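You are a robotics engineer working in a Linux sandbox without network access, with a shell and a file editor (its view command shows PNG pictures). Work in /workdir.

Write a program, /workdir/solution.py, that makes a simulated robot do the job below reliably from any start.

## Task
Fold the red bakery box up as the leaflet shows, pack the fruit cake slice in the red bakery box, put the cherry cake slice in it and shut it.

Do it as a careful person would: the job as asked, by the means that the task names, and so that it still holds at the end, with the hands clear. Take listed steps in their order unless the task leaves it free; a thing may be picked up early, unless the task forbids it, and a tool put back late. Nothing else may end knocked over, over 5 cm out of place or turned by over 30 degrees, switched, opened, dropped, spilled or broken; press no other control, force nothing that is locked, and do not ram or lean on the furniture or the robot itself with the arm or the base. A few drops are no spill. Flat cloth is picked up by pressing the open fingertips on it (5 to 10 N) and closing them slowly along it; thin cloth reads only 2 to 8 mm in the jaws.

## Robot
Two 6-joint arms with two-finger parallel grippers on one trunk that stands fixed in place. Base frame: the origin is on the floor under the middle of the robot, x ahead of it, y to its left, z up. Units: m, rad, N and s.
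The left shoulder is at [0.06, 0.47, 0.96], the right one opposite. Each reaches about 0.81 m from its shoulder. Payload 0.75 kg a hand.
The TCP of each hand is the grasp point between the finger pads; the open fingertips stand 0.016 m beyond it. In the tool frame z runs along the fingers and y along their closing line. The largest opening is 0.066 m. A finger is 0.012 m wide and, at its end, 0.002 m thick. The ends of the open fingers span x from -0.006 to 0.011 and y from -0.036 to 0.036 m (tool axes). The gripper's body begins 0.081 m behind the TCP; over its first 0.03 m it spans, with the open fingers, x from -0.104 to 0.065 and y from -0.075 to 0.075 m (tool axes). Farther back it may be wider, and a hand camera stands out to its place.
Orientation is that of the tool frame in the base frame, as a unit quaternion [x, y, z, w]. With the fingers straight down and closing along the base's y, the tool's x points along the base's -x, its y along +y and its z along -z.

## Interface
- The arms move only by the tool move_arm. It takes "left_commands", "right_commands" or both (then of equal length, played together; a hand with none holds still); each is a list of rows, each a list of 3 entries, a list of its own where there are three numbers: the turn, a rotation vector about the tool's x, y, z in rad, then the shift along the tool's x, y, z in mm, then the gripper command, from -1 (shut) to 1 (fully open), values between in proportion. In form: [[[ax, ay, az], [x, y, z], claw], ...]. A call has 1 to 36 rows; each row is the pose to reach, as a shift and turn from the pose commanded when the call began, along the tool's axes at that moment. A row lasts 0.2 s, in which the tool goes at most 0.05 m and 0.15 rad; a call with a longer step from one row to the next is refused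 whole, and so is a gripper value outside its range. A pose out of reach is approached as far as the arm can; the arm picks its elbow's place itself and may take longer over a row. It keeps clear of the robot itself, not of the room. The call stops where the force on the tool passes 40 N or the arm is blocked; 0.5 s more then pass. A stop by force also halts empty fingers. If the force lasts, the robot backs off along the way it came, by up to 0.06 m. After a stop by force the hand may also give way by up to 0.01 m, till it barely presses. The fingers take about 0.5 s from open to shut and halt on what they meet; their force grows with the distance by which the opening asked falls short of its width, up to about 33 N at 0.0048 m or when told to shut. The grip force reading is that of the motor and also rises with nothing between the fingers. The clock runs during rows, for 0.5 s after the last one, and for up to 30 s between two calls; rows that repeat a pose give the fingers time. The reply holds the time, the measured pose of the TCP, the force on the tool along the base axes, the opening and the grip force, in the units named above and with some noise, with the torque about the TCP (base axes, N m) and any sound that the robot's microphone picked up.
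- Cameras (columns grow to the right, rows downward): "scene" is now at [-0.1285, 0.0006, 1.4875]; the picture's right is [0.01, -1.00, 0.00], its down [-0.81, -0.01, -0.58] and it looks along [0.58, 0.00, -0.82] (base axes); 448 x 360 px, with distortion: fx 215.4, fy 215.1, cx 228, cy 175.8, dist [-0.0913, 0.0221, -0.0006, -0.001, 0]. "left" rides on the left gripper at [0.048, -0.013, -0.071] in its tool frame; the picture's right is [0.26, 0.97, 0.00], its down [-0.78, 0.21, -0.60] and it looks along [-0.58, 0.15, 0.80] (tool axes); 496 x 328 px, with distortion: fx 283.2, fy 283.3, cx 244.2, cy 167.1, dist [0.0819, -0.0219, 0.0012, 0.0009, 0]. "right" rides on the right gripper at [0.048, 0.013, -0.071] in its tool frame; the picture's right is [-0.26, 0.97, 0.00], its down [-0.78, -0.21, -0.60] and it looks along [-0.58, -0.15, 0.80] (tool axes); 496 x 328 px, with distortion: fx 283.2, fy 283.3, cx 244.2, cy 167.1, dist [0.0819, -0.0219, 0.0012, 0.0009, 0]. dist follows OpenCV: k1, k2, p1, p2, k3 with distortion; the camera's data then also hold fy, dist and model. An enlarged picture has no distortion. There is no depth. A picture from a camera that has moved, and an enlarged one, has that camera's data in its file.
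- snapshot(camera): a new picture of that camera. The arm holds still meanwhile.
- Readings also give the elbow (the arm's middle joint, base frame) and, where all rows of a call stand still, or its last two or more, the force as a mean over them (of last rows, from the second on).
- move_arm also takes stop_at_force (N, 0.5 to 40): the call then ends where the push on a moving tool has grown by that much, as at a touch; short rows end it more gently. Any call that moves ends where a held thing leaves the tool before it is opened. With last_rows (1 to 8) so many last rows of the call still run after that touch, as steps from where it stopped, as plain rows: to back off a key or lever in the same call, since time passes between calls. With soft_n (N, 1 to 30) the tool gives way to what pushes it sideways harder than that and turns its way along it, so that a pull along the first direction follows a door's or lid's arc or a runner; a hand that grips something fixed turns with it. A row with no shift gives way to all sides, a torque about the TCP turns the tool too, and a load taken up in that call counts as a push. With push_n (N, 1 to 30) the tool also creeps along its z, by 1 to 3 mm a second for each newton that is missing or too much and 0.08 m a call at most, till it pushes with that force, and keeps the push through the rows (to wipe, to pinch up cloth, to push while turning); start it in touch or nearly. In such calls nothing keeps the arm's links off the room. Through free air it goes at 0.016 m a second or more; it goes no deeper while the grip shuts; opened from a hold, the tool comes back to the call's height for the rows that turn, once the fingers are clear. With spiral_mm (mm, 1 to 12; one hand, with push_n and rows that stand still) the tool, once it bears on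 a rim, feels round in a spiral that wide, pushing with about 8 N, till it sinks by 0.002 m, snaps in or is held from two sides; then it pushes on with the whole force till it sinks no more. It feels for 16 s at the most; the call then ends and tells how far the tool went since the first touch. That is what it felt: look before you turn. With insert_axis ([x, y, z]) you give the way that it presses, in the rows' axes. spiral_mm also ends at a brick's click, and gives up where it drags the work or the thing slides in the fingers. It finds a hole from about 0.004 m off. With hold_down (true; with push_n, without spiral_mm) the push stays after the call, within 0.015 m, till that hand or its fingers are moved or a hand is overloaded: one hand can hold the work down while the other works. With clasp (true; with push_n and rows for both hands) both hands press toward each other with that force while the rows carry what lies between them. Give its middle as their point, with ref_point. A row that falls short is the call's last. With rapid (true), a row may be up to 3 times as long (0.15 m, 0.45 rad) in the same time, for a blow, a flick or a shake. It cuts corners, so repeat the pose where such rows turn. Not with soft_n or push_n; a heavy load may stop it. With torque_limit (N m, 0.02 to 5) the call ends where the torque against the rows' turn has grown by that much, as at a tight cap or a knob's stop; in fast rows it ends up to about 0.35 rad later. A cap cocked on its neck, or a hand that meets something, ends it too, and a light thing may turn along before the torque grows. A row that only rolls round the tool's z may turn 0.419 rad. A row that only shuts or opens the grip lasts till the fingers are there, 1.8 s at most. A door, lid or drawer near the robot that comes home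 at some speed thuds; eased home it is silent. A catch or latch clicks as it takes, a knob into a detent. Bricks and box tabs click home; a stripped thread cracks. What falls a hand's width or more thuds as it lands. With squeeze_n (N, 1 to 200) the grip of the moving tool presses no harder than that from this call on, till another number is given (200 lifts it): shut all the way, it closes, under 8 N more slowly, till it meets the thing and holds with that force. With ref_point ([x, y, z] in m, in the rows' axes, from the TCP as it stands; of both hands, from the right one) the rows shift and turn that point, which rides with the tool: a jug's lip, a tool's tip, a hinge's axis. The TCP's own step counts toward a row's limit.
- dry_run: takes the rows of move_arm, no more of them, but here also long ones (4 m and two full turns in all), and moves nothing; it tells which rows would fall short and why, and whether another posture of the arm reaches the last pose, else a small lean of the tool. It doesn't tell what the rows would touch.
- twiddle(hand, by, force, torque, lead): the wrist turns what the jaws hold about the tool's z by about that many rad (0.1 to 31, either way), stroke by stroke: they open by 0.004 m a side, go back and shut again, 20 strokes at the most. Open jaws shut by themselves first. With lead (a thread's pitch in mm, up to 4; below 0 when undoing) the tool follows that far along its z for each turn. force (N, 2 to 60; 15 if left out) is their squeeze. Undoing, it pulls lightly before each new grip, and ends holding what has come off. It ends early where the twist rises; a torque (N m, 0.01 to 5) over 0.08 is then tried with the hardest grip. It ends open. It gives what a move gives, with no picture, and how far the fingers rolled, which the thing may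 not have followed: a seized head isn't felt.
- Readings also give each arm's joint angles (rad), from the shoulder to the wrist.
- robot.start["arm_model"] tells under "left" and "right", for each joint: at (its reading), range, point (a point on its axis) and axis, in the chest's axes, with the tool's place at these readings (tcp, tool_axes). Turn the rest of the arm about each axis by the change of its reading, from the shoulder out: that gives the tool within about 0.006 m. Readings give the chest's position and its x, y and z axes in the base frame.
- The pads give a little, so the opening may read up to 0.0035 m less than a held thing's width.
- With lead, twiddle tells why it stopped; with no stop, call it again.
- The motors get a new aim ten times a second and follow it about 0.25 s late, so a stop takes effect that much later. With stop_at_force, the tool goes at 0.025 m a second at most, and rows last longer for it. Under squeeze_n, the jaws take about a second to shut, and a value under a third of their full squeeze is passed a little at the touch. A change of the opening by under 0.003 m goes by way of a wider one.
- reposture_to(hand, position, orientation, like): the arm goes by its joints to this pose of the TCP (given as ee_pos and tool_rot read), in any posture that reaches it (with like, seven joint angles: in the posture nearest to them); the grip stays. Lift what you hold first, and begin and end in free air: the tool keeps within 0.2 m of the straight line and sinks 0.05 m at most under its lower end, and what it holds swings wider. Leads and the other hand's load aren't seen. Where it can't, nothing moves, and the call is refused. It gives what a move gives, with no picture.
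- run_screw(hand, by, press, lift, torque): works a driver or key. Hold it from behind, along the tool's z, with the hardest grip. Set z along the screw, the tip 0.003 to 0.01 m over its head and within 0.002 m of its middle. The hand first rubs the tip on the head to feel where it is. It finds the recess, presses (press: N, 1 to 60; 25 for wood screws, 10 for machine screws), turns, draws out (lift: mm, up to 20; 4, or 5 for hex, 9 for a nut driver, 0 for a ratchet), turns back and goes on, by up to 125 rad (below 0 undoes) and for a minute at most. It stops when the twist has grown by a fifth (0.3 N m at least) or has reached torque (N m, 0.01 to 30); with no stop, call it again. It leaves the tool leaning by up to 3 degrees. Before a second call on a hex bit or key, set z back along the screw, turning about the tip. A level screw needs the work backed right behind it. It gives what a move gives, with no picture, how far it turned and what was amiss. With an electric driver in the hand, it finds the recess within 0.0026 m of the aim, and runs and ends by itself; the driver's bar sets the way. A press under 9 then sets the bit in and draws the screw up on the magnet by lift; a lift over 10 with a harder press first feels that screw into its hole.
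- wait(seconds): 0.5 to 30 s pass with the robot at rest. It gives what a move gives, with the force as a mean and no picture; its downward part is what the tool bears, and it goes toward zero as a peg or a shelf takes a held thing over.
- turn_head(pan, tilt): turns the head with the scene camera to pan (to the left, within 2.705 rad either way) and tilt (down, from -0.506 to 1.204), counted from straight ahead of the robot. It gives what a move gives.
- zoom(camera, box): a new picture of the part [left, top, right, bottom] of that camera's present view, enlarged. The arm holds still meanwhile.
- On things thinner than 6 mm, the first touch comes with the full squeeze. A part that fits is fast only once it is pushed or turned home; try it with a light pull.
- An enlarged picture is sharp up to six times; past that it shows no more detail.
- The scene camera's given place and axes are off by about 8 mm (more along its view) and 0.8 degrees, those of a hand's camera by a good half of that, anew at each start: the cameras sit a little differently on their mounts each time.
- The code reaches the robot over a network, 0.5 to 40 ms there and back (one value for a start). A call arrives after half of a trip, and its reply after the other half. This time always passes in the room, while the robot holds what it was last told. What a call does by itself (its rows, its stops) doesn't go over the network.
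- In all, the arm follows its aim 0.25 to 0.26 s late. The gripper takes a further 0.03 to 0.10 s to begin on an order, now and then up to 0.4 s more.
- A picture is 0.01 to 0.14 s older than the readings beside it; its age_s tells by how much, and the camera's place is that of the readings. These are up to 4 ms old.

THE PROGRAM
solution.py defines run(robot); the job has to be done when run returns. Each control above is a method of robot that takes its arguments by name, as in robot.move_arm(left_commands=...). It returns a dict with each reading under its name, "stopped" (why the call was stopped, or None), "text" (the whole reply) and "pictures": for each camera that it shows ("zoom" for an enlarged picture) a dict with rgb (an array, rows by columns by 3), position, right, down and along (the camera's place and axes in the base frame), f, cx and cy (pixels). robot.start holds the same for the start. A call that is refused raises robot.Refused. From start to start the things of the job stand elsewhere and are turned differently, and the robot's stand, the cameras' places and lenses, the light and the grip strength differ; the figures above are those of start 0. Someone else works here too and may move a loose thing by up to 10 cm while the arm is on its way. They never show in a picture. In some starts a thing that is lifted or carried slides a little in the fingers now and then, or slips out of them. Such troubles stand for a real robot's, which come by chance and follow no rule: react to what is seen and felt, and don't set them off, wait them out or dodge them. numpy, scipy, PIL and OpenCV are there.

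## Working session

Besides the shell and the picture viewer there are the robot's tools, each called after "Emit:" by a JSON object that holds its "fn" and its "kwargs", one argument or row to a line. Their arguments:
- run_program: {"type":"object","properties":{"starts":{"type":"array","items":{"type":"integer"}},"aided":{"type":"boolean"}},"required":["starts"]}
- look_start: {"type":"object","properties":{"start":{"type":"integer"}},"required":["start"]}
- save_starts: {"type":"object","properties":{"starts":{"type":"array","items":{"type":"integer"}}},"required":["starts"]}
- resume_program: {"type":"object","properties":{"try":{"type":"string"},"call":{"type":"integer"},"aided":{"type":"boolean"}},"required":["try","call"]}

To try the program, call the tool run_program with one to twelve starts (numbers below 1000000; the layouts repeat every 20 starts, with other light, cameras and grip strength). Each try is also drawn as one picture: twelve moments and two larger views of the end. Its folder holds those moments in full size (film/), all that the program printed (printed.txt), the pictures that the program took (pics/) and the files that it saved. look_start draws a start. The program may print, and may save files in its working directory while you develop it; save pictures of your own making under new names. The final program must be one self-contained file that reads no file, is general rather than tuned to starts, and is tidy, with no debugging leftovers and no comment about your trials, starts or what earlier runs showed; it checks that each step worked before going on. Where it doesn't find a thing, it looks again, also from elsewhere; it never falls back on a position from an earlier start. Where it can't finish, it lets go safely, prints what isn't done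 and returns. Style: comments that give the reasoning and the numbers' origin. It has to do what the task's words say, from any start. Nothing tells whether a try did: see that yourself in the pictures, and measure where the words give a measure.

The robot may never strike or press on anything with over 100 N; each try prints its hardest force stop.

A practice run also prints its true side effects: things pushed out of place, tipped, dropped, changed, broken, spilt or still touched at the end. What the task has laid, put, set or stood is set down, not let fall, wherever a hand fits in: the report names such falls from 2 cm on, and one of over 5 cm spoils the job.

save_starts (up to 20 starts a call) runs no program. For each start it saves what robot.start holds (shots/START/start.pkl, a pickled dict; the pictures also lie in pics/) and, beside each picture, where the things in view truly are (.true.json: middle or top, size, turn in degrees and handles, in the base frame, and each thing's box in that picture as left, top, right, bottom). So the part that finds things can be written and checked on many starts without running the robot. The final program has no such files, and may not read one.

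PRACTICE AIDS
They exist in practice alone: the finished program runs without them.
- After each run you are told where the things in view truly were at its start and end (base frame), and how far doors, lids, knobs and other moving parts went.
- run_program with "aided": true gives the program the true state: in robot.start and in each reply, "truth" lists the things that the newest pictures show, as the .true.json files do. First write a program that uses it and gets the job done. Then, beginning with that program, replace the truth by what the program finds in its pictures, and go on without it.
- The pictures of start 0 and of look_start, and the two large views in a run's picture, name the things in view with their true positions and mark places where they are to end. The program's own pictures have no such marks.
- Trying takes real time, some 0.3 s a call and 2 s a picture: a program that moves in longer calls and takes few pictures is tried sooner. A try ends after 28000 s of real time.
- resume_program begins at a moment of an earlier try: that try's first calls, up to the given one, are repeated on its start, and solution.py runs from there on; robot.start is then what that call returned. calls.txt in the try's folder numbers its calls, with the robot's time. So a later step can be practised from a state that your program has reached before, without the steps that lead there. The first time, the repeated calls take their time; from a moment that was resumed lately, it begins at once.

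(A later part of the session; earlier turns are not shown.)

```bash
cd /workdir; cat src/g_paths.py
```

```text
# --------------------------------------------------------------------------------------------- the hands' paths

# Each function yields (cost, waypoints) for the ways in which one hand could do a thing. Creased card springs back
# to about 0.6 of its bend beyond the first 12 degrees, so a panel that is to stand upright is bent to about 140.

def upright_tool(flip, lean=0., slant=0.):
    """Fingers down and closing along y, leaning towards +y and slanting about their closing line."""
    return rx(rad(lean)) @ tool_frame(-UP, [0, flip, 0]) @ ry(rad(slant * flip))


def touching(angles, name, x, y, R):
    """The place of the tips at which the shut fingers just touch a panel's outer face."""
    Q, t = frames(angles)[name]
    points = SHUT_FINGERS @ (Q.T @ R).T + [x, y, 0]
    depths = points[outside(RIMS[name], points) < 0, 2]
    return Q @ [x, y, -CARD / 2 - (depths.max() if len(depths) else 0)] + t


def pushing(angles, name, xy, R, off=0., away=0., touch=()):
    """Shut fingers on a panel's outer face, or `off` it and `away` along the tool."""
    return Way(touching(angles, name, *xy, R) - inward(angles, name) * off - R[:, 2] * away, R, -1, angles,
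               (name,) + touch)


def standing_walls(angles):
    return tuple(name for name in SIDES if angles[name] > 70) + (('front',) if angles['inner'] > 80 else ())


def wall_grips(angles, walls):
    """Three waypoints: over a standing wall, astride it, and shut on it at half its height."""
    for name, along, slant, flip in product(walls, (0, -12, 12, -25, 25, -50, 50), range(-50, 51, 10), (1, -1)):
        if name == 'front':
            R, p, touch = upright_tool(flip, 0, slant), np.array([along, -70.6, 29]), FRONT_WALL
            above = p + UP * 55
        else:
            R, touch = tool_frame(-UP, [flip, 0, 0]) @ ry(rad(slant)), (name,)
            p = np.array([PANELS[name].hinge[0], along, 27])
            above = p - R[:, 2] * 65
        yield .1 + abs(slant) / 40 + abs(along) / 150, [
            Way(at, R, claw, angles, touch) for at, claw in ((above, claw_for(36)), (p, claw_for(36)), (p, -1))]


FLOOR_SPOTS = [(.2 * (abs(x) + abs(y)) / 36, (x, y)) for x, y in product((0, -36, 36), repeat=2)]


def hold_paths(spots, states, walls=()):
    """The box slides at a touch, so one hand holds it: by pressing on its floor, or by a wall."""
    for R, (cost, xy) in product(orientations(), spots):
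        p = np.array([*xy, CARD - (SHUT_FINGERS @ R[2]).min()])
        yield cost + tilt_of(R) / 40, ([Way(p - R[:, 2] * away, R, -1, states[0], ('table',)) for away in (70, 12)]
                                       + [Way(p, R, -1, angles, ('table',)) for angles in states])
    for cost, ways in wall_grips(states[0], walls):
        yield cost, ways + [ways[2]._replace(angles=angles) for angles in states[1:]]


def move_paths(angles, goal):
    """The box is led by a standing wall. While it is flat a fingertip slides it, without turning it."""
    walls = standing_walls(angles)

    def along(way, t):
        return way._replace(p=placed(way.p, goal * t), R=rz(goal[2] * t) @ way.R, carried=goal * t)

    for cost, ways in wall_grips(angles, walls) if walls else hold_paths([(0, (0, 30)), (.2, (0, 0))], [angles]):
        yield cost, ways + [along(ways[2], t) for t in (.33, .67, 1)] + [along(way, 1) for way in ways[1::-1]]


def survey_paths(angles, spot):
    """Poses from which a hand's camera looks at a spot of the flat box."""
    for R, distance in product(orientations((0, 15, 30, 45)), (230, 320)):
        ray = R @ unit([-.46, 0, .89])  # the part of the camera's view that the fingers leave free
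        if ray[2] < -.55:
            p = np.array([*spot, 0]) - ray * distance - R @ [45, 0, -87]
            yield tilt_of(R) / 30 + 4 * max(0, ray[2] + .75) + (distance - 230) / 90, [Way(p, R, 1, angles)] * 2


# The free edge by which a flat panel is lifted, and the direction from there to its crease.
FREE_EDGE = {'sideR': ((127.8, 0), (-1, 0, 0)), 'sideL': ((-127.8, 0), (1, 0, 0)), 'inner': ((0, -181.2), (0, 1, 0))}


def edge_height(angles, name):
    return on_panel(angles, name, *FREE_EDGE[name][0], -CARD / 2)[2]


def edge_tool(d, lean, slant, flip):
    """Jaws that close along d and point `lean` towards it, and the direction from the rear finger to the other."""
    ahead = d * np.cos(rad(lean)) + UP * np.sin(rad(lean))
    return tool_frame(d * np.sin(rad(lean)) - UP * np.cos(rad(lean)), ahead * flip) @ ry(rad(slant)), ahead


def pry_paths(angles, name):
    """No finger gets under flat card. So one fingertip pins the card just beyond the crease, the other's rubber pad
    is squeezed against the cut edge, and the hand leans over the pin: friction carries the edge up."""
    xy, d = map(np.array, FREE_EDGE[name])
    touch = ('table',) + family('front' if name == 'inner' else name)
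    span = 58 if name in SIDES else 53.5  # the strip is pinned, or its two creases would share the bend and spring back
    for along, slant, flip, most in product((0, -14, 14), (0, -8, 8), (1, -1), (24, 20)):
        pin = np.r_[xy + d[:2] * span + np.abs(d[1::-1]) * along, CARD]

        def way(lean, slack, up=0., push=0.):
            (R, ahead), width = edge_tool(d, lean, slant, flip), span + slack
            up += 5 * abs(R[2, 0]) + max(0, ahead[2] * width - CARD)
            return Way(pin - ahead * width / 2 + UP * up, R, claw_for(width if slack else 40), angles, touch,
                       (d * .2 * (not slack) - UP) * push)

        yield abs(slant) / 10 + abs(along) / 50 + (24 - most) / 8, (
            [way(6, 7, 60), way(6, 7, 10), way(6, 7, 0, 3), way(6, 7, 0, 16), way(-1, 7, 0, 18)]
            + [way(-lean, 0, 0, 15) for lean in (1, most / 2, most)] + [way(-most, 2, 7), way(8 - most, 2, 55)])


def sweep_paths(angles, name, steps):
    """The rear finger of the open jaws goes under a raised edge like a wedge, and bends the panel.

    Each step gives the state, the fingertip's depth behind the edge, the opening and the push."""
    xy, d = map(np.array, FREE_EDGE[name])
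    touch = ('table',) + family('front' if name == 'inner' else name)
    for along, lean, slant, flip in product((0, -16, 16), (40, 32, 24), (0, -10, 10, -20, 20), (1, -1)):
        R, ahead = edge_tool(d, lean, slant, flip)

        def way(state, depth, width, push=0., back=0., up=0.):
            Q = frames(state)[name][0]
            p = on_panel(state, name, *(xy + np.abs(d[1::-1]) * along), -CARD / 2)
            p = p + depth * min(Q @ d, np.cross(np.cross(UP, d), ahead), key=lambda down: down @ Q[:, 2]) - d * back
            force = Q[:, 2] * push
            if p[2] < 2 and not up:  # under a low edge the tip slides on the table
                force = (d * (not back) - UP) * 3
            p[2] = max(p[2], 1.3 + 5 * abs(R[2, 0])) + up
            return Way(p + ahead * width / 2, R, claw_for(width), state, touch, force)

        yield (40 - lean) / 30 + abs(slant) / 20 + abs(along) / 50, (
            [way(angles, 12, 50, 0, 16, up) for up in (60, 12, 0)] + [way(angles, 12, 50)]
            + [way(*step) for step in steps] + [way(*steps[-1], 10), way(*steps[-1], 25, 45)])


def ear_paths(angles, name):
    """A fingertip pushes an upright ear round, far past square, and comes back with it."""
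    xy = np.sign(PANELS[name].outline[1]) * [108, 109]
    states, rest = between_states(angles, bent(angles, **{name: 138}), 7), bent(angles, **{name: 70})
    for R in orientations((0, 12, 22, 30, 37, 44)):
        first, last = [inward(state, name) @ R[:, 2] for state in (states[0], states[-1])]
        if first > -.8 and last > -.45:
            yield 2 * max(0, .2 - last) + tilt_of(R) / 40, (
                [pushing(angles, name, xy, R, 18, 60), pushing(angles, name, xy, R, 16)]
                + [pushing(state, name, xy, R) for state in states]
                + [pushing(rest, name, xy, R, 8), pushing(rest, name, xy, R, 12, 55)])


def roll_paths(angles):
    """One finger rolls the inner layer over and down. The other one backs the front wall from outside, but only
    at the end: a pad that bears on the wall sticks there, and keeps the hand from sinking."""
    roll, front = angle_of(angles, 'roll'), angles['front']
    for x, slant, flip in product((-35, 35), range(-30, 31, 10), (1, -1)):
        def way(front, roll, lean, width=None, back=0., up=0., push=0., gap=0.):
            state, R = bent(angles, front=front, roll=roll), upright_tool(flip, lean, slant)
            ahead, leading = R[:, 1] * flip, on_panel(state, 'inner', x, -175, -CARD / 2) + [0, -back, up]
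            width = (leading[1] + 75.5 + gap) / ahead[1] if width is None else width
            return Way(leading - ahead * width / 2, R, claw_for(width), state, ('table',) + FRONT_WALL, -UP * push)

        yield 1.2 + abs(slant) / 30, [
            way(front, roll, 20, 64, 22, 50), way(front, roll, 20, 64, *((18, 0) if front + roll < 120 else (0, 18))),
            way(80, roll + 8, 20, 64, 1), way(90, max(65, roll + 14), 20, 64, push=2),
            way(90, max(100, roll + 20), 20, 60, push=5), way(90, 125, 20, push=7, gap=7),
            way(90, 145, 20, push=7, gap=4), way(90, 160, 19, push=6, gap=1), way(90, 180, -6, push=6),
            way(90, 180, 0, 30, -10), way(90, 180, 0, 30, -10, 55)]


def tip_paths(angles):
    """The lid is too heavy for a pad's friction. So the empty tray is tipped over on to it, the table bends the
    back crease, and the lid comes up as the tray is set down again."""
    crease, rest = np.array([0, 74, CARD / 2]), bent(angles, back=36)
    for cost, ways in wall_grips(angles, ('front',)):
        held = ways[2]
        tipped = [held._replace(p=crease + rx(-rad(t)) @ (held.p - crease), R=rx(-rad(t)) @ held.R, angles=FLAT,
                                force=-UP * min(8, t / 3)) for t in np.linspace(0, 97, 7)[1:]]
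        seated = [held._replace(R=rx(rad(t)) @ held.R, angles=rest, force=-UP * 10) for t in (0, 8, 8)]
        yield cost, ways + tipped + tipped[-2::-1] + seated + [way._replace(angles=rest) for way in ways[::-1]]


def lean_paths(angles):
    """A fingertip leans the lid forward from behind, which sets it steeper and starts its own crease."""
    steps = ((52, 4), (65, 12), (72, 25), (78, 37), (83, 47), (72, 40), (56, 28), (42, 19))
    states = [angles] + [bent(angles, back=back, lid=max(lid, angles['lid'])) for back, lid in steps]
    for R, x in product(orientations((30, 40, 50), range(225, 316, 15)), (0, -20, 20)):
        def way(state, *clear):
            return pushing(state, 'flap', (x, 270), R, *clear, touch=('lid',))

        yield abs(tilt_of(R) - 42) / 30 + abs(R[0, 2]) + abs(x) / 50, (
            [way(angles, 14, 55), way(angles, 12)] + [way(state) for state in states]
            + [way(states[-1], 12), way(states[-1], 16, 55)])


def pinch_paths(name, xy, states, slants, width):
    """The jaws take a panel of the lid from beyond the lid's end, and turn with it through these states."""
    for slant, flip in product(slants, (1, -1)):
        grip = tool_frame(rz(rad(slant)) @ [0, -1, 0], UP * flip)

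        def way(state, claw, away=0.):
            R = frames(state)[name][0] @ grip
            return Way(on_panel(state, name, *xy) - R[:, 2] * away, R, claw, state, (name, 'lid'))

        yield abs(slant) / 40, ([way(states[0], claw_for(width), away) for away in (65, 0)]
                                + [way(state, -1) for state in states]
                                + [way(states[-1], claw_for(width), away) for away in (0, 50)])


def twist_paths(angles, wing):
    """The wrist's roll gives a pinched wing its first bend."""
    side = np.sign(PANELS[wing].hinge[0])
    for extra, back in ((-1.5, angles['back']), (-.7, 80)):
        states = between_states(angles, bent(angles, back=back, **{wing: 112}), 6)
        states += between_states(states[-1], bent(angles, **{wing: 56}), 3)[1:]
        for cost, ways in pinch_paths(wing, (101 * side, 232), states, -side * np.arange(10, 41, 5), 30):
            yield cost + extra, ways


def clamp_paths(angles, wing):
    """The jaws squeeze a wing flat against the lid, after which it rests a little past square and clears the wall."""
    out = np.array([np.sign(PANELS[wing].hinge[0]), 0, 0])
    for flip, (extra, steeper) in product((1, -1), ((-1.5, 8), (-.7, 35))):
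        def way(state, tilt=0., width=None, off=0., away=0.):
            # The pads stand astride the crease, on the two outer faces, 28 mm from it.
            half, F = rad(180 - state[wing]) / 2, frames(state)['lid'][0]
            c, s = np.cos(half), np.sin(half)
            R = rx(-rad(tilt)) @ tool_frame(-F[:, 1], F @ (UP * c + out * s) * flip)
            p = on_panel(state, 'lid', 72 * out[0], 233) + F @ (UP * s - out * c) * (28 * c - CARD / 2 * s - 5 - off)
            return Way(p - R[:, 2] * away, R, claw_for(56 * s + CARD * c if width is None else width), state,
                       (wing, 'lid') + ('flap',) * (off == 0))

        def at(angle):
            return bent(angles, back=min(88, angles['back'] + steeper), **{wing: angle})

        rest = bent(angles, **{wing: 96})
        yield extra, [way(angles, 10, 64, 32, 50), way(angles, 10, 64, 32), way(angles, 10, 64),
                      way(at(angles[wing]), 10), way(at(100), 7), way(at(125), 3), way(at(150)), way(at(172), 0, 0),
                      way(at(140), 2), way(at(105), 7, 50), way(rest, 7, 62, 30), way(rest, 7, 62, 30, 60)]


def flap_paths(angles):
    """The pinched flap is stood up while the lid leans back.

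    The lid has no catch. The flap is creased only lightly, so that its spring wedges it behind the front wall."""
    bend, rest = bent(angles, back=18, lid=6, flap=106), bent(angles, back=30, lid=10, flap=52)
    states = between_states(angles, bend, 6) + between_states(bend, rest, 3)[1:]
    for x in (0, -15, 15):
        for cost, ways in pinch_paths('flap', (x, 291), states, (0, -10, 10, -20, 20), 36):
            yield cost + abs(x) / 60, ways


# The slices lie side by side along y, 12 mm apart: that leaves room for a finger on either side of each, and for
# the wings. They are carried no higher than it takes to pass over the 54 mm walls.
SLICE_PLACE, CARRY_HEIGHT = {'fruit': (30., 2.), 'cherry': (-30., 2.)}, 68.


def grasps(angles, kind, pose, z):
    """Ways to take a slice across its width and lift it, and the tool's slant and height on the slice."""
    for lean, slant, flip in product((0, -6, 6, -12, 12), (0, -12, 12, -22, 22, -30, 30), (1, -1)):
        R, height, touch = rz(pose[2]) @ upright_tool(flip, lean, slant), 8 + abs(lean) / 6, (kind, 'board', 'floor')
        p = np.array([*pose[:2], z + height])
        ways = [Way(p - R[:, 2] * 70, R, 1, angles), Way(p, R, 1, angles, touch + SIDES),
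                Way(p, R, -1, angles, touch), Way(p + UP * 28, R, -1, angles, touch)]
        yield abs(lean) / 10 + abs(slant) / 40, ways, upright_tool(flip, 0, slant), height


def pack_paths(angles, kind, pose, z):
    """A slice is taken at `pose` (in the box frame), carried over the wall and set down in its place."""
    for (cost, ways, grip, height), turn in product(grasps(angles, kind, pose, z), (90, -90)):
        R = rz(rad(turn)) @ grip
        over, down = [np.array([*SLICE_PLACE[kind], level + height]) for level in (CARRY_HEIGHT, CARD - 2)]
        # Farther out than 165 mm, the half diagonals of box and slice, the slice passes the box at any height.
        share = min(1, 165 / norm(pose[:2]))
        near = np.r_[pose[:2] * share, over[2]]
        halfway = blend(ways[3], (over, R), 1 - share)[1]
        touch, free = SIDES + ('fruit', 'cherry'), claw_for(SLICE[1] + 7)
        yield cost, ways + [Way(near, halfway, -1, angles), Way(over, R, -1, angles), Way(down, R, -1, angles, touch),
                            Way(down + UP * 2, R, free, angles, touch), Way(over + UP * 10, R, free, angles)]


def drag_paths(angles, kind, pose, z, away, distance):
    """A slice beyond the reach of an upright hand is drawn nearer by a fingertip that rests on its middle."""
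    for tilt, swing, flip, upright in product(range(10, 50, 3), (0, -15, 15, -30, 30), (1, -1), (0, 12, 24)):
        ahead = rz(rad(swing)) @ away

        def way(share, up=0., push=0.):
            t = rad(max(0, tilt - upright * share))
            R = tool_frame(ahead * np.sin(t) - UP * np.cos(t), np.cross(UP, ahead) * flip)
            corner = SHUT_FINGERS[np.argmin(SHUT_FINGERS @ R[2])] * [1, 0, 1]
            p = np.array([*pose[:2], z + SLICE[2] + up]) - away * (3 + distance * share) - R @ corner
            return Way(p, R, -1, angles, (kind, 'board'), -UP * push)

        yield tilt / 50 + abs(swing) / 100 + upright / 80, (
            [way(0, 45), way(0, 5)] + [way(share, 0, 6) for share in (0, .5, 1)] + [way(1, 45)])


def stand_states(angles):
    """The states while the lid is pushed upright by its flap, waypoint for waypoint."""
    steps = ((52, 13, 3), (64, 19, 6), (72, 25, 8)) + ((78, 32, 9),) * 4
    return [angles] * 3 + [bent(angles, back=max(back, angles['back']), lid=max(lid, angles['lid']),
                                flap=angles['flap'] + flap) for back, lid, flap in steps]


def stand_paths(states):
    for R, x in product(orientations((30, 40, 48), range(210, 316, 15)), (-30, 0, 30)):
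        yield abs(tilt_of(R) - 40) / 30 + abs(R[0, 2]) / 2 + abs(x) / 100, [
            pushing(state, 'flap', (x, 288), R, *clear, touch=('lid',))
            for state, clear in zip(states, [(18, 55), (16, 0)] + [()] * 8)]


def steady_paths(states):
    """The jaws hold the front wall till the lid stands, and lean out from under the flap as they leave."""
    steps = ([(0, 36, -70.6, 88, 0), (0, 36, -70.6, 33, 0)] + [(0, 0, -70.6, 33, 8)] * 5
             + [(8, 40, -68, 35, 0), (32, 44, -70, 55, 0), (36, 44, -108, 100, 0)])
    for x, slant, flip, keep in product((0, -12, 12), range(-30, 31, 10), (1, -1), (0, 1)):
        yield abs(slant) / 40 + abs(x) / 60, [
            Way(np.array([x, y, z]), upright_tool(flip, lean, slant * (keep or not lean)), claw_for(width), state,
                FRONT_WALL, -UP * push) for (lean, width, y, z, push), state in zip(steps, states)]


# Back, lid and flap, and the push on the flap. Its tip has to be inside the front wall when the lid is at 72.
TUCK = ((86, 36, 75, 1), (88, 48, 88, 3), (88, 58, 100, 4), (88, 66, 108, 4), (88, 72, 106, 3), (88, 78, 104, 2))


def press_ways(angles, x, R):
    """Shut fingers press the lid home, near its front edge."""
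    shut, p = bent(angles, back=90, lid=90, flap=90), np.array([x, -42, 54 - (SHUT_FINGERS @ R[2]).min()])
    return [Way(p + UP * up, R, -1, state, ('lid', 'flap'), -UP * push)
            for up, state, push in ((52, angles, 0), (28, angles, 0), (0, shut, 7), (0, shut, 7), (55, shut, 0))]


def press_paths(angles):
    for R in orientations((0, 12, 24, 36)):
        yield tilt_of(R) / 40, press_ways(angles, 0, R)


def tuck_paths(angles):
    """With the jaws astride the flap's crease, the front finger presses the flap in while the rear one brings the
    lid down."""
    states = [bent(angles, back=back, lid=lid, flap=flap) for back, lid, flap, _ in TUCK]
    for x, slant, lean, flip in product((-25, 0, 25), range(-30, 31, 10), (18, 26), (1, -1)):
        R = upright_tool(flip, lean, slant)

        def way(state, push=0., up=0., off=0.):
            p = on_panel(state, 'flap', x, 288, -CARD / 2 - 1 - off) + R[:, 1] * flip * 16 + UP * up
            return Way(p, R, claw_for(32), state, ('flap', 'lid') + FRONT_WALL, inward(state, 'flap') * push)

        yield abs(slant) / 40 + abs(x) / 60, (
            [way(angles, 0, 45), way(angles, 0, 14), way(angles, 1), way(angles, 1)]
            + [way(state, step[3]) for state, step in zip(states, TUCK)]
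            + [way(states[-1], 0, 4, 9), way(states[-1], 0, 40, 9)] + press_ways(states[-1], x, R))


def backstop_paths(states):
    """Shut fingers stand behind the back wall, or the tuck would push the box away."""
    for R in orientations((15, 25, 35), range(225, 316, 15)):
        fingers = SHUT_FINGERS @ R.T
        y = 75.5 - fingers[fingers[:, 2] < 26, 1].min()

        def way(state, off=0., up=0., push=0.):
            p = np.array([0, y + off + 51 * np.cos(rad(state['back'])), 28 + up])
            return Way(p, R, -1, state, ('back', 'lid'), np.array([0, -push, 0]))

        yield abs(tilt_of(R) - 25) / 30 + abs(R[0, 2]), (
            [way(states[0], 30, 50)] * 3 + [way(states[3], 8)] + [way(state, push=2) for state in states[4:9]]
            + [way(state, 2) for state in states[9:-1]] + [way(states[-1], 25, 60)])
```

```bash
cd /workdir; cat src/b_card.py src/f_rig.py
```

```text
# ------------------------------------------------------------------------------------------------------ things

# Sizes measured in pictures of the things as they lie on the table.
CARD = 3.
BOARD, SLICE = (130, 190, 10), (100, 48, 20)

Panel = namedtuple('Panel', 'parent hinge axis outline')


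def mirrored(points):
    return [(-x, y) for x, y in points]


def symmetric(points):
    return points + mirrored(points)[::-1]


def pair_of(name, parents, hinge, axis, outline):
    return {name + 'R': Panel(parents[0], hinge, axis, outline),
            name + 'L': Panel(parents[-1], (-hinge[0], hinge[1]), (axis[0], -axis[1]), mirrored(outline))}


# The flat blank. A crease's angle is 0 when flat and 90 in the finished box. The front wall is double: 'top' is
# the strip along its upper edge, and 'inner' the layer whose tabs click into the floor.
SIDES, FRONT_EARS, BACK_EARS, WINGS = [(n + 'R', n + 'L') for n in ('side', 'front ear', 'back ear', 'wing')]
PANELS = {
    'floor': Panel(None, (0, 0), (1, 0), symmetric([(76.5, -74), (76.5, 74)])),
    **pair_of('side', ['floor'], (76.5, 0), (0, -1), [(76.5, -70.7), (127.8, -70.7), (127.8, 70.7), (76.5, 70.7)]),
    **pair_of('front ear', SIDES, (0, -70.7), (-1, 0),
              [(80, -70.7), (80, -130.3), (116.5, -130.3), (126.3, -111.5), (126.3, -70.7)]),
    **pair_of('back ear', SIDES, (0, 70.7), (1, 0),
              [(80, 70.7), (80, 129.3), (116.5, 129.3), (126.3, 110), (126.3, 70.7)]),
    'front': Panel('floor', (0, -74), (-1, 0), symmetric([(78, -74), (78, -125.2)])),
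    'top': Panel('front', (0, -125.2), (-1, 0), symmetric([(74.5, -125.2), (74.5, -132)])),
    'inner': Panel('top', (0, -132), (-1, 0), symmetric([(74, -132), (71.3, -181.2)])),
    'back': Panel('floor', (0, 74), (1, 0), symmetric([(77.5, 74), (77.5, 125.2)])),
    'lid': Panel('back', (0, 125.2), (1, 0), symmetric([(72.5, 125.2), (72.5, 263.2)])),
    **pair_of('wing', ['lid'], (72, 0), (0, -1),
              [(72, 131.5), (80, 133.7), (88, 138.7), (96, 146.7), (104, 157), (116, 178), (116, 239.5), (72, 257)]),
    'flap': Panel('lid', (0, 263.2), (1, 0), symmetric([(68, 263.2), (56.5, 307)]))}
NAMES = list(PANELS)
CREASES = NAMES[1:]
RIMS = {name: half_planes(panel.outline) for name, panel in PANELS.items()}
FLAT = dict.fromkeys(CREASES, 0.)
FRONT_WALL = ('front', 'top', 'inner') + FRONT_EARS


def family(name):
    """A panel and all that hangs on it."""
    return (name,) + tuple(m for child in CREASES if PANELS[child].parent == name for m in family(child))


def moved_by(creases):
    return [name for name in NAMES if any(name in family('top' if c == 'roll' else c) for c in creases)]


def bent(angles, **new):
    """Angles with some changed. 'roll' stands for the two creases along the front wall's top, which bend as one."""
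    if 'roll' in new:
        new['top'] = new['inner'] = new.pop('roll') / 2
    return {**angles, **new}


def angle_of(angles, name):
    return angles['top'] + angles['inner'] if name == 'roll' else angles[name]


def between_states(first, last, count):
    return [{k: first[k] + (last[k] - first[k]) * t for k in first} for t in np.linspace(0, 1, count)]


def exact_frames(angles):
    """For each panel the turn and shift that take the flat blank (z = 0 in mid card) into the box frame."""
    found = {'floor': (np.eye(3), UP * CARD / 2)}
    for name in CREASES:
        parent, hinge, axis, _ = PANELS[name]
        R, t = found[parent]
        Q = rx(rad(angles[name]) * axis[0]) if axis[0] else ry(rad(angles[name]) * axis[1])
        o = np.array([*hinge, 0.])
        found[name] = R @ Q, t + R @ (o - Q @ o)
    return found


@lru_cache(2000)
def kept_frames(values):
    return exact_frames(dict(zip(CREASES, values)))


def frames(angles):
    return kept_frames(tuple(round(angles[name], 1) for name in CREASES))


def on_panel(angles, name, x, y, z=0.):
    R, t = frames(angles)[name]
    return R @ [x, y, z] + t


def inward(angles, name):
    """The way in which a panel moves as it is folded further."""
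    return frames(angles)[name][0][:, 2]


def card_polygons(angles, names=NAMES):
    found = frames(angles)
    return [np.array(PANELS[n].outline) @ found[n][0][:, :2].T + found[n][1] for n in names]


def edge_samples():
    """Points every 4 mm along the blank's cut edges: panel, x, y and the outward direction."""
    rows = []
    for index, name in enumerate(CREASES, 1):
        corners = np.array(PANELS[name].outline)
        for a, b in zip(corners, np.roll(corners, -1, 0)):
            out = unit([b[1] - a[1], a[0] - b[0]])
            out *= np.sign(out @ (a - corners.mean(0)))
            count = max(1, int(norm(b - a) / 4))
            for p in a + np.outer((np.arange(count) + .5) / count, b - a):
                if any(outside(RIMS[other], p + out * .8) < .01 for other in NAMES if other != name):
                    continue
                if name != 'inner' or out[1] > -.9 or not 24 < abs(p[0]) < 61:
                    rows.append([index, *p, *out])
                elif 27 < abs(p[0]) < 58:  # a tab
                    rows.append([index, *(p + out * 3), *out])
    for side in (1, -1):  # the slots in the floor
        for x in side * np.arange(27, 59, 4.):
            rows += [[0, x, -66.2, 0, -1], [0, x, -70.2, 0, 1]]
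        rows += [[0, side * 24, -68.2, side, 0], [0, side * 60.5, -68.2, -side, 0]] * 2
    return np.array(rows)


EDGES = edge_samples()


def edges_of(names):
    return np.isin(EDGES[:, 0], [NAMES.index(name) for name in names])


def edge_points(angles, eye, rows=EDGES, face=None):
    """Edge samples in the box frame, on the face that is turned to the eye.

    Also gives their outward directions, their panels' normals and how squarely the eye looks on these."""
    found, index = exact_frames(angles), rows[:, 0].astype(int)
    R, t = [np.array([found[name][k] for name in NAMES])[index] for k in (0, 1)]
    points, normals = R[:, :, 0] * rows[:, 1:2] + R[:, :, 1] * rows[:, 2:3] + t, R[:, :, 2]
    facing = ((eye - points) * normals).sum(1) / norm(eye - points, axis=1)
    face = np.sign(facing) if face is None else face
    return (points + normals * face[:, None] * CARD / 2, R[:, :, 0] * rows[:, 3:4] + R[:, :, 1] * rows[:, 4:5],
            normals, facing)


def outline(angles):
    return edge_points(angles, UP * 500)[0]


def hidden(angles, eye, points, rows=EDGES):
    """Which edge samples lie behind another panel."""
    behind = np.zeros(len(points), bool)
    for index, (name, (R, t)) in enumerate(exact_frames(angles).items()):
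        e, q = (eye - t) @ R, (points - t) @ R
        s = e[2] / (e[2] - q[:, 2] + 1e-9)
        crossing = e + (q - e) * s[:, None]
        behind |= (rows[:, 0] != index) & (s > 0) & (q[:, 2] * e[2] < 0) & (outside(RIMS[name], crossing) < 1)
    return behind


# ----------------------------------------------------------------------------------------------- moving, looking

def blend(first, second, t):
    """A pose between two poses."""
    return first[0] + (second[0] - first[0]) * t, rotation(rotvec(second[1] @ first[1].T) * t) @ first[1]


def spans(first, second, shift, turn):
    return max(norm(second[0] - first[0]) / shift, norm(rotvec(second[1] @ first[1].T)) / turn)


class Rig:
    """Moves the fingertips to true poses in the box frame, making up for the arms' errors, sag and friction."""

    def __init__(self, robot):
        self.robot, self.reply, self.world = robot, robot.start, World()
        self.planner = Planner(self.world)
        self.scene = {k: v for k, v in robot.start['pictures']['scene'].items() if k != 'rgb'}
        self.q = {h: self.read_joints(h) for h in HANDS}
        self.aim = dict(self.q)  # the joint readings last aimed at
        self.laden = False  # whether a slice is in the jaws
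        self.command = {h: forward(h, q - sag_and_friction(h, q)[0]) for h, q in self.q.items()}
        self.heading = {h: np.zeros(6) for h in HANDS}  # the way each joint last turned, from -1 to 1
        self.goal = {}  # the pose in the box frame last aimed at, while it holds
        self.claw, self.force = dict.fromkeys(HANDS, 1.), dict.fromkeys(HANDS, ZERO)
        self.clicks = 0

    def read_joints(self, hand):
        """The joint readings, sharpened by the tool's pose, which is given to more digits."""
        q = np.delete(self.reply[hand + '_joint angles'], 2) * SIGNS[hand]
        (p, R), (p0, R0), J = read_pose(self.reply, hand), forward(hand, q), jacobian(hand, q)
        weighted = J.T * np.repeat([.0002, .002], 3) ** -2.
        return q + np.linalg.solve(weighted @ J + np.eye(6) / .001 ** 2, weighted @ np.r_[p - p0, rotvec(R @ R0.T)])

    def take(self, reply):
        self.reply = reply
        self.clicks += sum(line.count('click') for line in reply['text'].split('\n') if line.startswith('heard'))
        for hand in HANDS:
            q = self.read_joints(hand)
            self.world.arm_moved(hand, norm(q - self.q[hand]))
            self.q[hand] = q

    def tips(self, hand):
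        return self.world.tips(hand, self.q[hand])

    def width(self, hand):
        return self.reply[hand + '_grip_width'] * 1000

    def borne(self, hand):
        """The force with which the tool presses down."""
        return self.reply[hand + '_ft_force'][2]

    def wait(self, seconds):
        self.take(self.robot.wait(seconds=seconds))

    def move(self, **arguments):
        self.take(self.robot.move_arm(**arguments))
        if self.reply['stopped'] or 'out of reach' in self.reply['text']:
            reason = self.reply['stopped'] or 'a pose was out of reach'
            for hand in HANDS:
                self.restate(hand)
            if 'left the tool' in reason:
                raise Slipped(reason)
            raise Stuck(reason)

    def restate(self, hand):
        """Rows count from the commanded pose, which a stop changes: this makes it a known one again."""
        q = self.q[hand]
        p, R = forward(hand, q - sag_and_friction(hand, q)[0])
        try:
            self.take(self.robot.reposture_to(hand=hand, position=p.tolist(),
                                              orientation=Rotation.from_matrix(R).as_quat().tolist(),
                                              like=np.insert(q * SIGNS[hand], 2, 0).tolist()))
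        except self.robot.Refused:
            p, R = read_pose(self.reply, hand)
        self.command[hand] = p, R

    def stand_still(self):
        """Forgets the aims that a stop has cut short."""
        self.aim, self.goal = dict(self.q), {}
        self.heading, self.force = {h: np.zeros(6) for h in HANDS}, dict.fromkeys(HANDS, ZERO)

    def give(self, hand, q, force):
        """How far the joints give while the tool presses with this force."""
        return jacobian(hand, q)[:3].T @ self.world.box()[0] @ force / STIFFNESS

    def commanded(self, hand, q, force, firm):
        """The pose to command so that the joints come to read q while the tool presses with this force."""
        q = q + self.give(hand, q, force)
        self.heading[hand] = np.clip(self.heading[hand] + (q - self.aim[hand]) / .002, -1, 1)
        if firm:  # whichever way the shoulder creeps, its friction is not to take anything off the press
            self.heading[hand][1] = 1
        self.aim[hand], self.force[hand] = q, force
        sag, friction = sag_and_friction(hand, q)
        return forward(hand, q - sag + friction * self.heading[hand])

    def send(self, poses, **limits):
        """Sends lists of commanded (place, turn, claw), of equal length for both hands, within a row's limits."""
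        rows, last = {h: [] for h in poses}, dict(self.command)
        for step in zip(*poses.values()):
            to = dict(zip(poses, step))
            count = int(max(spans(last[h], to[h], .048, .145) for h in poses)) + 1
            for h in poses:
                rows[h] += [(*blend(last[h], to[h], (k + 1) / count), to[h][2]) for k in range(count)]
            last = to
        for i in range(0, max(map(len, rows.values())), 36):
            arguments = {}
            for h in rows:
                (p0, R0), part = self.command[h], rows[h][i:i + 36]
                arguments[h + '_commands'] = [[rotvec(R0.T @ R).tolist(), (R0.T @ (p - p0) * 1000).tolist(),
                                               float(np.clip(claw, -1, 1))] for p, R, claw in part]
                self.command[h], self.claw[h] = part[-1][:2], part[-1][2]
            meant = {h: (*self.command[h], self.claw[h]) for h in HANDS}
            try:
                self.move(**arguments, **limits)
            except Stuck as trouble:
                if self.laden or not isinstance(trouble, Slipped):
                    self.stand_still()
                    raise
                # Card that is being folded comes and goes between the pads, so the motion carries on.
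                row = re.search(r'row (\d+)', str(trouble))
                rest = {h: path[i + int(row[1]) if row else i:] or path[-1:] for h, path in rows.items()}
                return self.send({h: rest.get(h, [meant[h]] * max(map(len, rest.values()))) for h in HANDS}, **limits)

    def play(self, paths, firm=False):
        """Plays lists of (joints, claw, force) for one hand or both."""
        count = max(map(len, paths.values()))
        self.send({h: [(*self.commanded(h, q, force, firm), claw) for q, claw, force in
                       path + path[-1:] * (count - len(path))] for h, path in paths.items()})

    def follow(self, ways, shift=20., turn=.13, firm=False):
        """Straight lines through each hand's waypoints; two hands pass theirs together."""
        at = {h: Way(*(self.goal.get(h) or self.tips(h)), self.claw[h], None, force=self.force[h]) for h in ways}
        q, paths = dict(self.q), {h: [] for h in ways}
        for step in zip(*ways.values()):
            to = dict(zip(ways, step))
            count = int(max(max(spans(at[h], to[h], shift, turn), norm(to[h].force - at[h].force) / 8) for h in ways))
            for h, t in product(ways, np.linspace(0, 1, count + 2)[1:]):
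                a, b = at[h], to[h]
                q[h] = self.world.joints(h, *blend(a, b, t), q[h])
                paths[h].append((q[h], a.claw + (b.claw - a.claw) * t, a.force + (b.force - a.force) * t))
            at = to
        self.goal.update({h: at[h][:2] for h in ways})
        self.play(paths, firm)

    def do(self, option, first, last, **pace):
        self.follow({option.hand: option.ways[first:last]}, **pace)

    def grip(self, hand, claw, **limits):
        self.send({hand: [(*self.command[hand], claw)]}, **limits)

    def travel(self, goals):
        """Through free air to each hand's (joints, claw): at once if the arms keep apart, else one by one."""
        planner, orders = self.planner, [list(goals.items()), list(goals.items())[::-1]]
        if len(goals) == 2:  # where each hand is in the other's way, one is parked first
            orders += [[(hand, (PARKED[hand], goal[1])), first, (hand, goal)] for first, (hand, goal) in orders]
        for order in orders:
            at, legs = {h: (self.aim[h], self.claw[h]) for h in HANDS}, []
            for h, (q, claw) in order:
                line = planner.route(h, at[h][0], q, (at[h][1], claw), planner.spheres(OTHER[h], *at[OTHER[h]]))
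                if line is None:
                    break
                legs.append({h: [(x, claw, ZERO) for x in line]})
                at[h] = q, claw
            else:
                break
        else:
            raise Stuck('no free way for the arms')
        if len(legs) == 2:
            both = {**legs[0], **legs[1]}
            if all(apart(*[planner.spheres(h, *path[min(i, len(path) - 1)][:2]) for h, path in both.items()]) > 20
                   for i in range(max(map(len, both.values())))):
                legs = [both]
        for leg in legs:
            for h in leg:
                self.goal.pop(h, None)
            self.play(leg)

    def ready(self, *options, parked=()):
        """Brings hands to the first waypoints of their options, and parks others."""
        goals = {o.hand: (self.world.joints(o.hand, *o.ways[0][:2], o.joints[0]), o.ways[0].claw) for o in options}
        goals.update({h: (PARKED[h], 1.) for h in parked if np.abs(self.aim[h] - PARKED[h]).max() > .02})
        if goals:
            self.travel(goals)

    def touched(self, hand, z, width=0.):
        """Tells the filter that the lower fingertip rests on something z over the table."""
        corners = SHUT_FINGERS[:8] + np.outer(np.repeat([1, -1], 4), [0, width / 2, 0])
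        self.world.felt(hand, self.q[hand], TIP + corners[np.argmin(corners @ self.tips(hand)[1][2])], z)

    def snapshot(self, name):
        return self.robot.snapshot(camera=name)['pictures'][name]

    def zoom(self, xy, half):
        """An enlarged picture of the scene, `half` pixels to either side of a place on the table."""
        size = np.array([half, .8 * half])
        middle = project(self.world.camera('scene', self.scene), np.r_[xy / 1000, TABLE + .02])
        middle = np.clip(middle, size, [447, 359] - size)
        box = np.r_[middle - size, middle + size].astype(int).tolist()
        return self.robot.zoom(camera='scene', box=box)['pictures']['zoom']

    def picture(self, name, half=70):
        """A picture of the box, and the joints it was taken at."""
        if name == 'scene':
            return name, self.zoom(placed(np.array([0, 50, 0]), self.world.pose)[:2], half), None
        return name, self.snapshot(name), self.q[name]

    def look(self, *names):
        for name in names:
            self.world.fit(*self.picture(name))

    def calibrate(self, hand, picture):
        p, R = read_pose(self.reply, hand)
        self.world.mount[hand] = fit_mount(seen_from(picture, R, p), self.width(hand))
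```

```bash
cd /workdir; ls runs/088_start4 | head -80; ls start0/pics; ls pics | tail -30
```

```text
calls.txt
film
film.png
log.txt
pics
printed.txt
solution.py
states.pkl
v182_1left.jpg
v187_2scene.jpg
v188_3left.jpg
v191_4right.jpg
v193_5right.jpg
v214_6scene.jpg
v214_7scene.jpg
v214_8scene.jpg
v214_9right.jpg
v217_0right.jpg
v218_1left.jpg
v221_2right.jpg
v223_3right.jpg
v255_4scene.jpg
v255_5scene.jpg
v255_6right.jpg
v259_7left.jpg
v264_8scene.jpg
v265_9left.jpg
v268_0right.jpg
v269_1left.jpg
v273_2right.jpg
v294_3scene.jpg
v294_4scene.jpg
v294_5scene.jpg
v294_6right.jpg
v297_7left.jpg
v302_8scene.jpg
v303_9left.jpg
v306_0right.jpg
v307_1left.jpg
v311_2right.jpg
v338_3scene.jpg
v338_4scene.jpg
v338_5scene.jpg
v338_6right.jpg
v341_7left.jpg
v346_8scene.jpg
v347_9left.jpg
v350_0right.jpg
v351_1left.jpg
v355_2right.jpg
v376_3scene.jpg
v376_4scene.jpg
v376_5scene.jpg
v376_6right.jpg
views.pkl
000_left.json
000_left.png
000_right.json
000_right.png
000_scene.json
000_scene.png
leaf.png
leaf2.png
m.png
m0.png
m1.png
```

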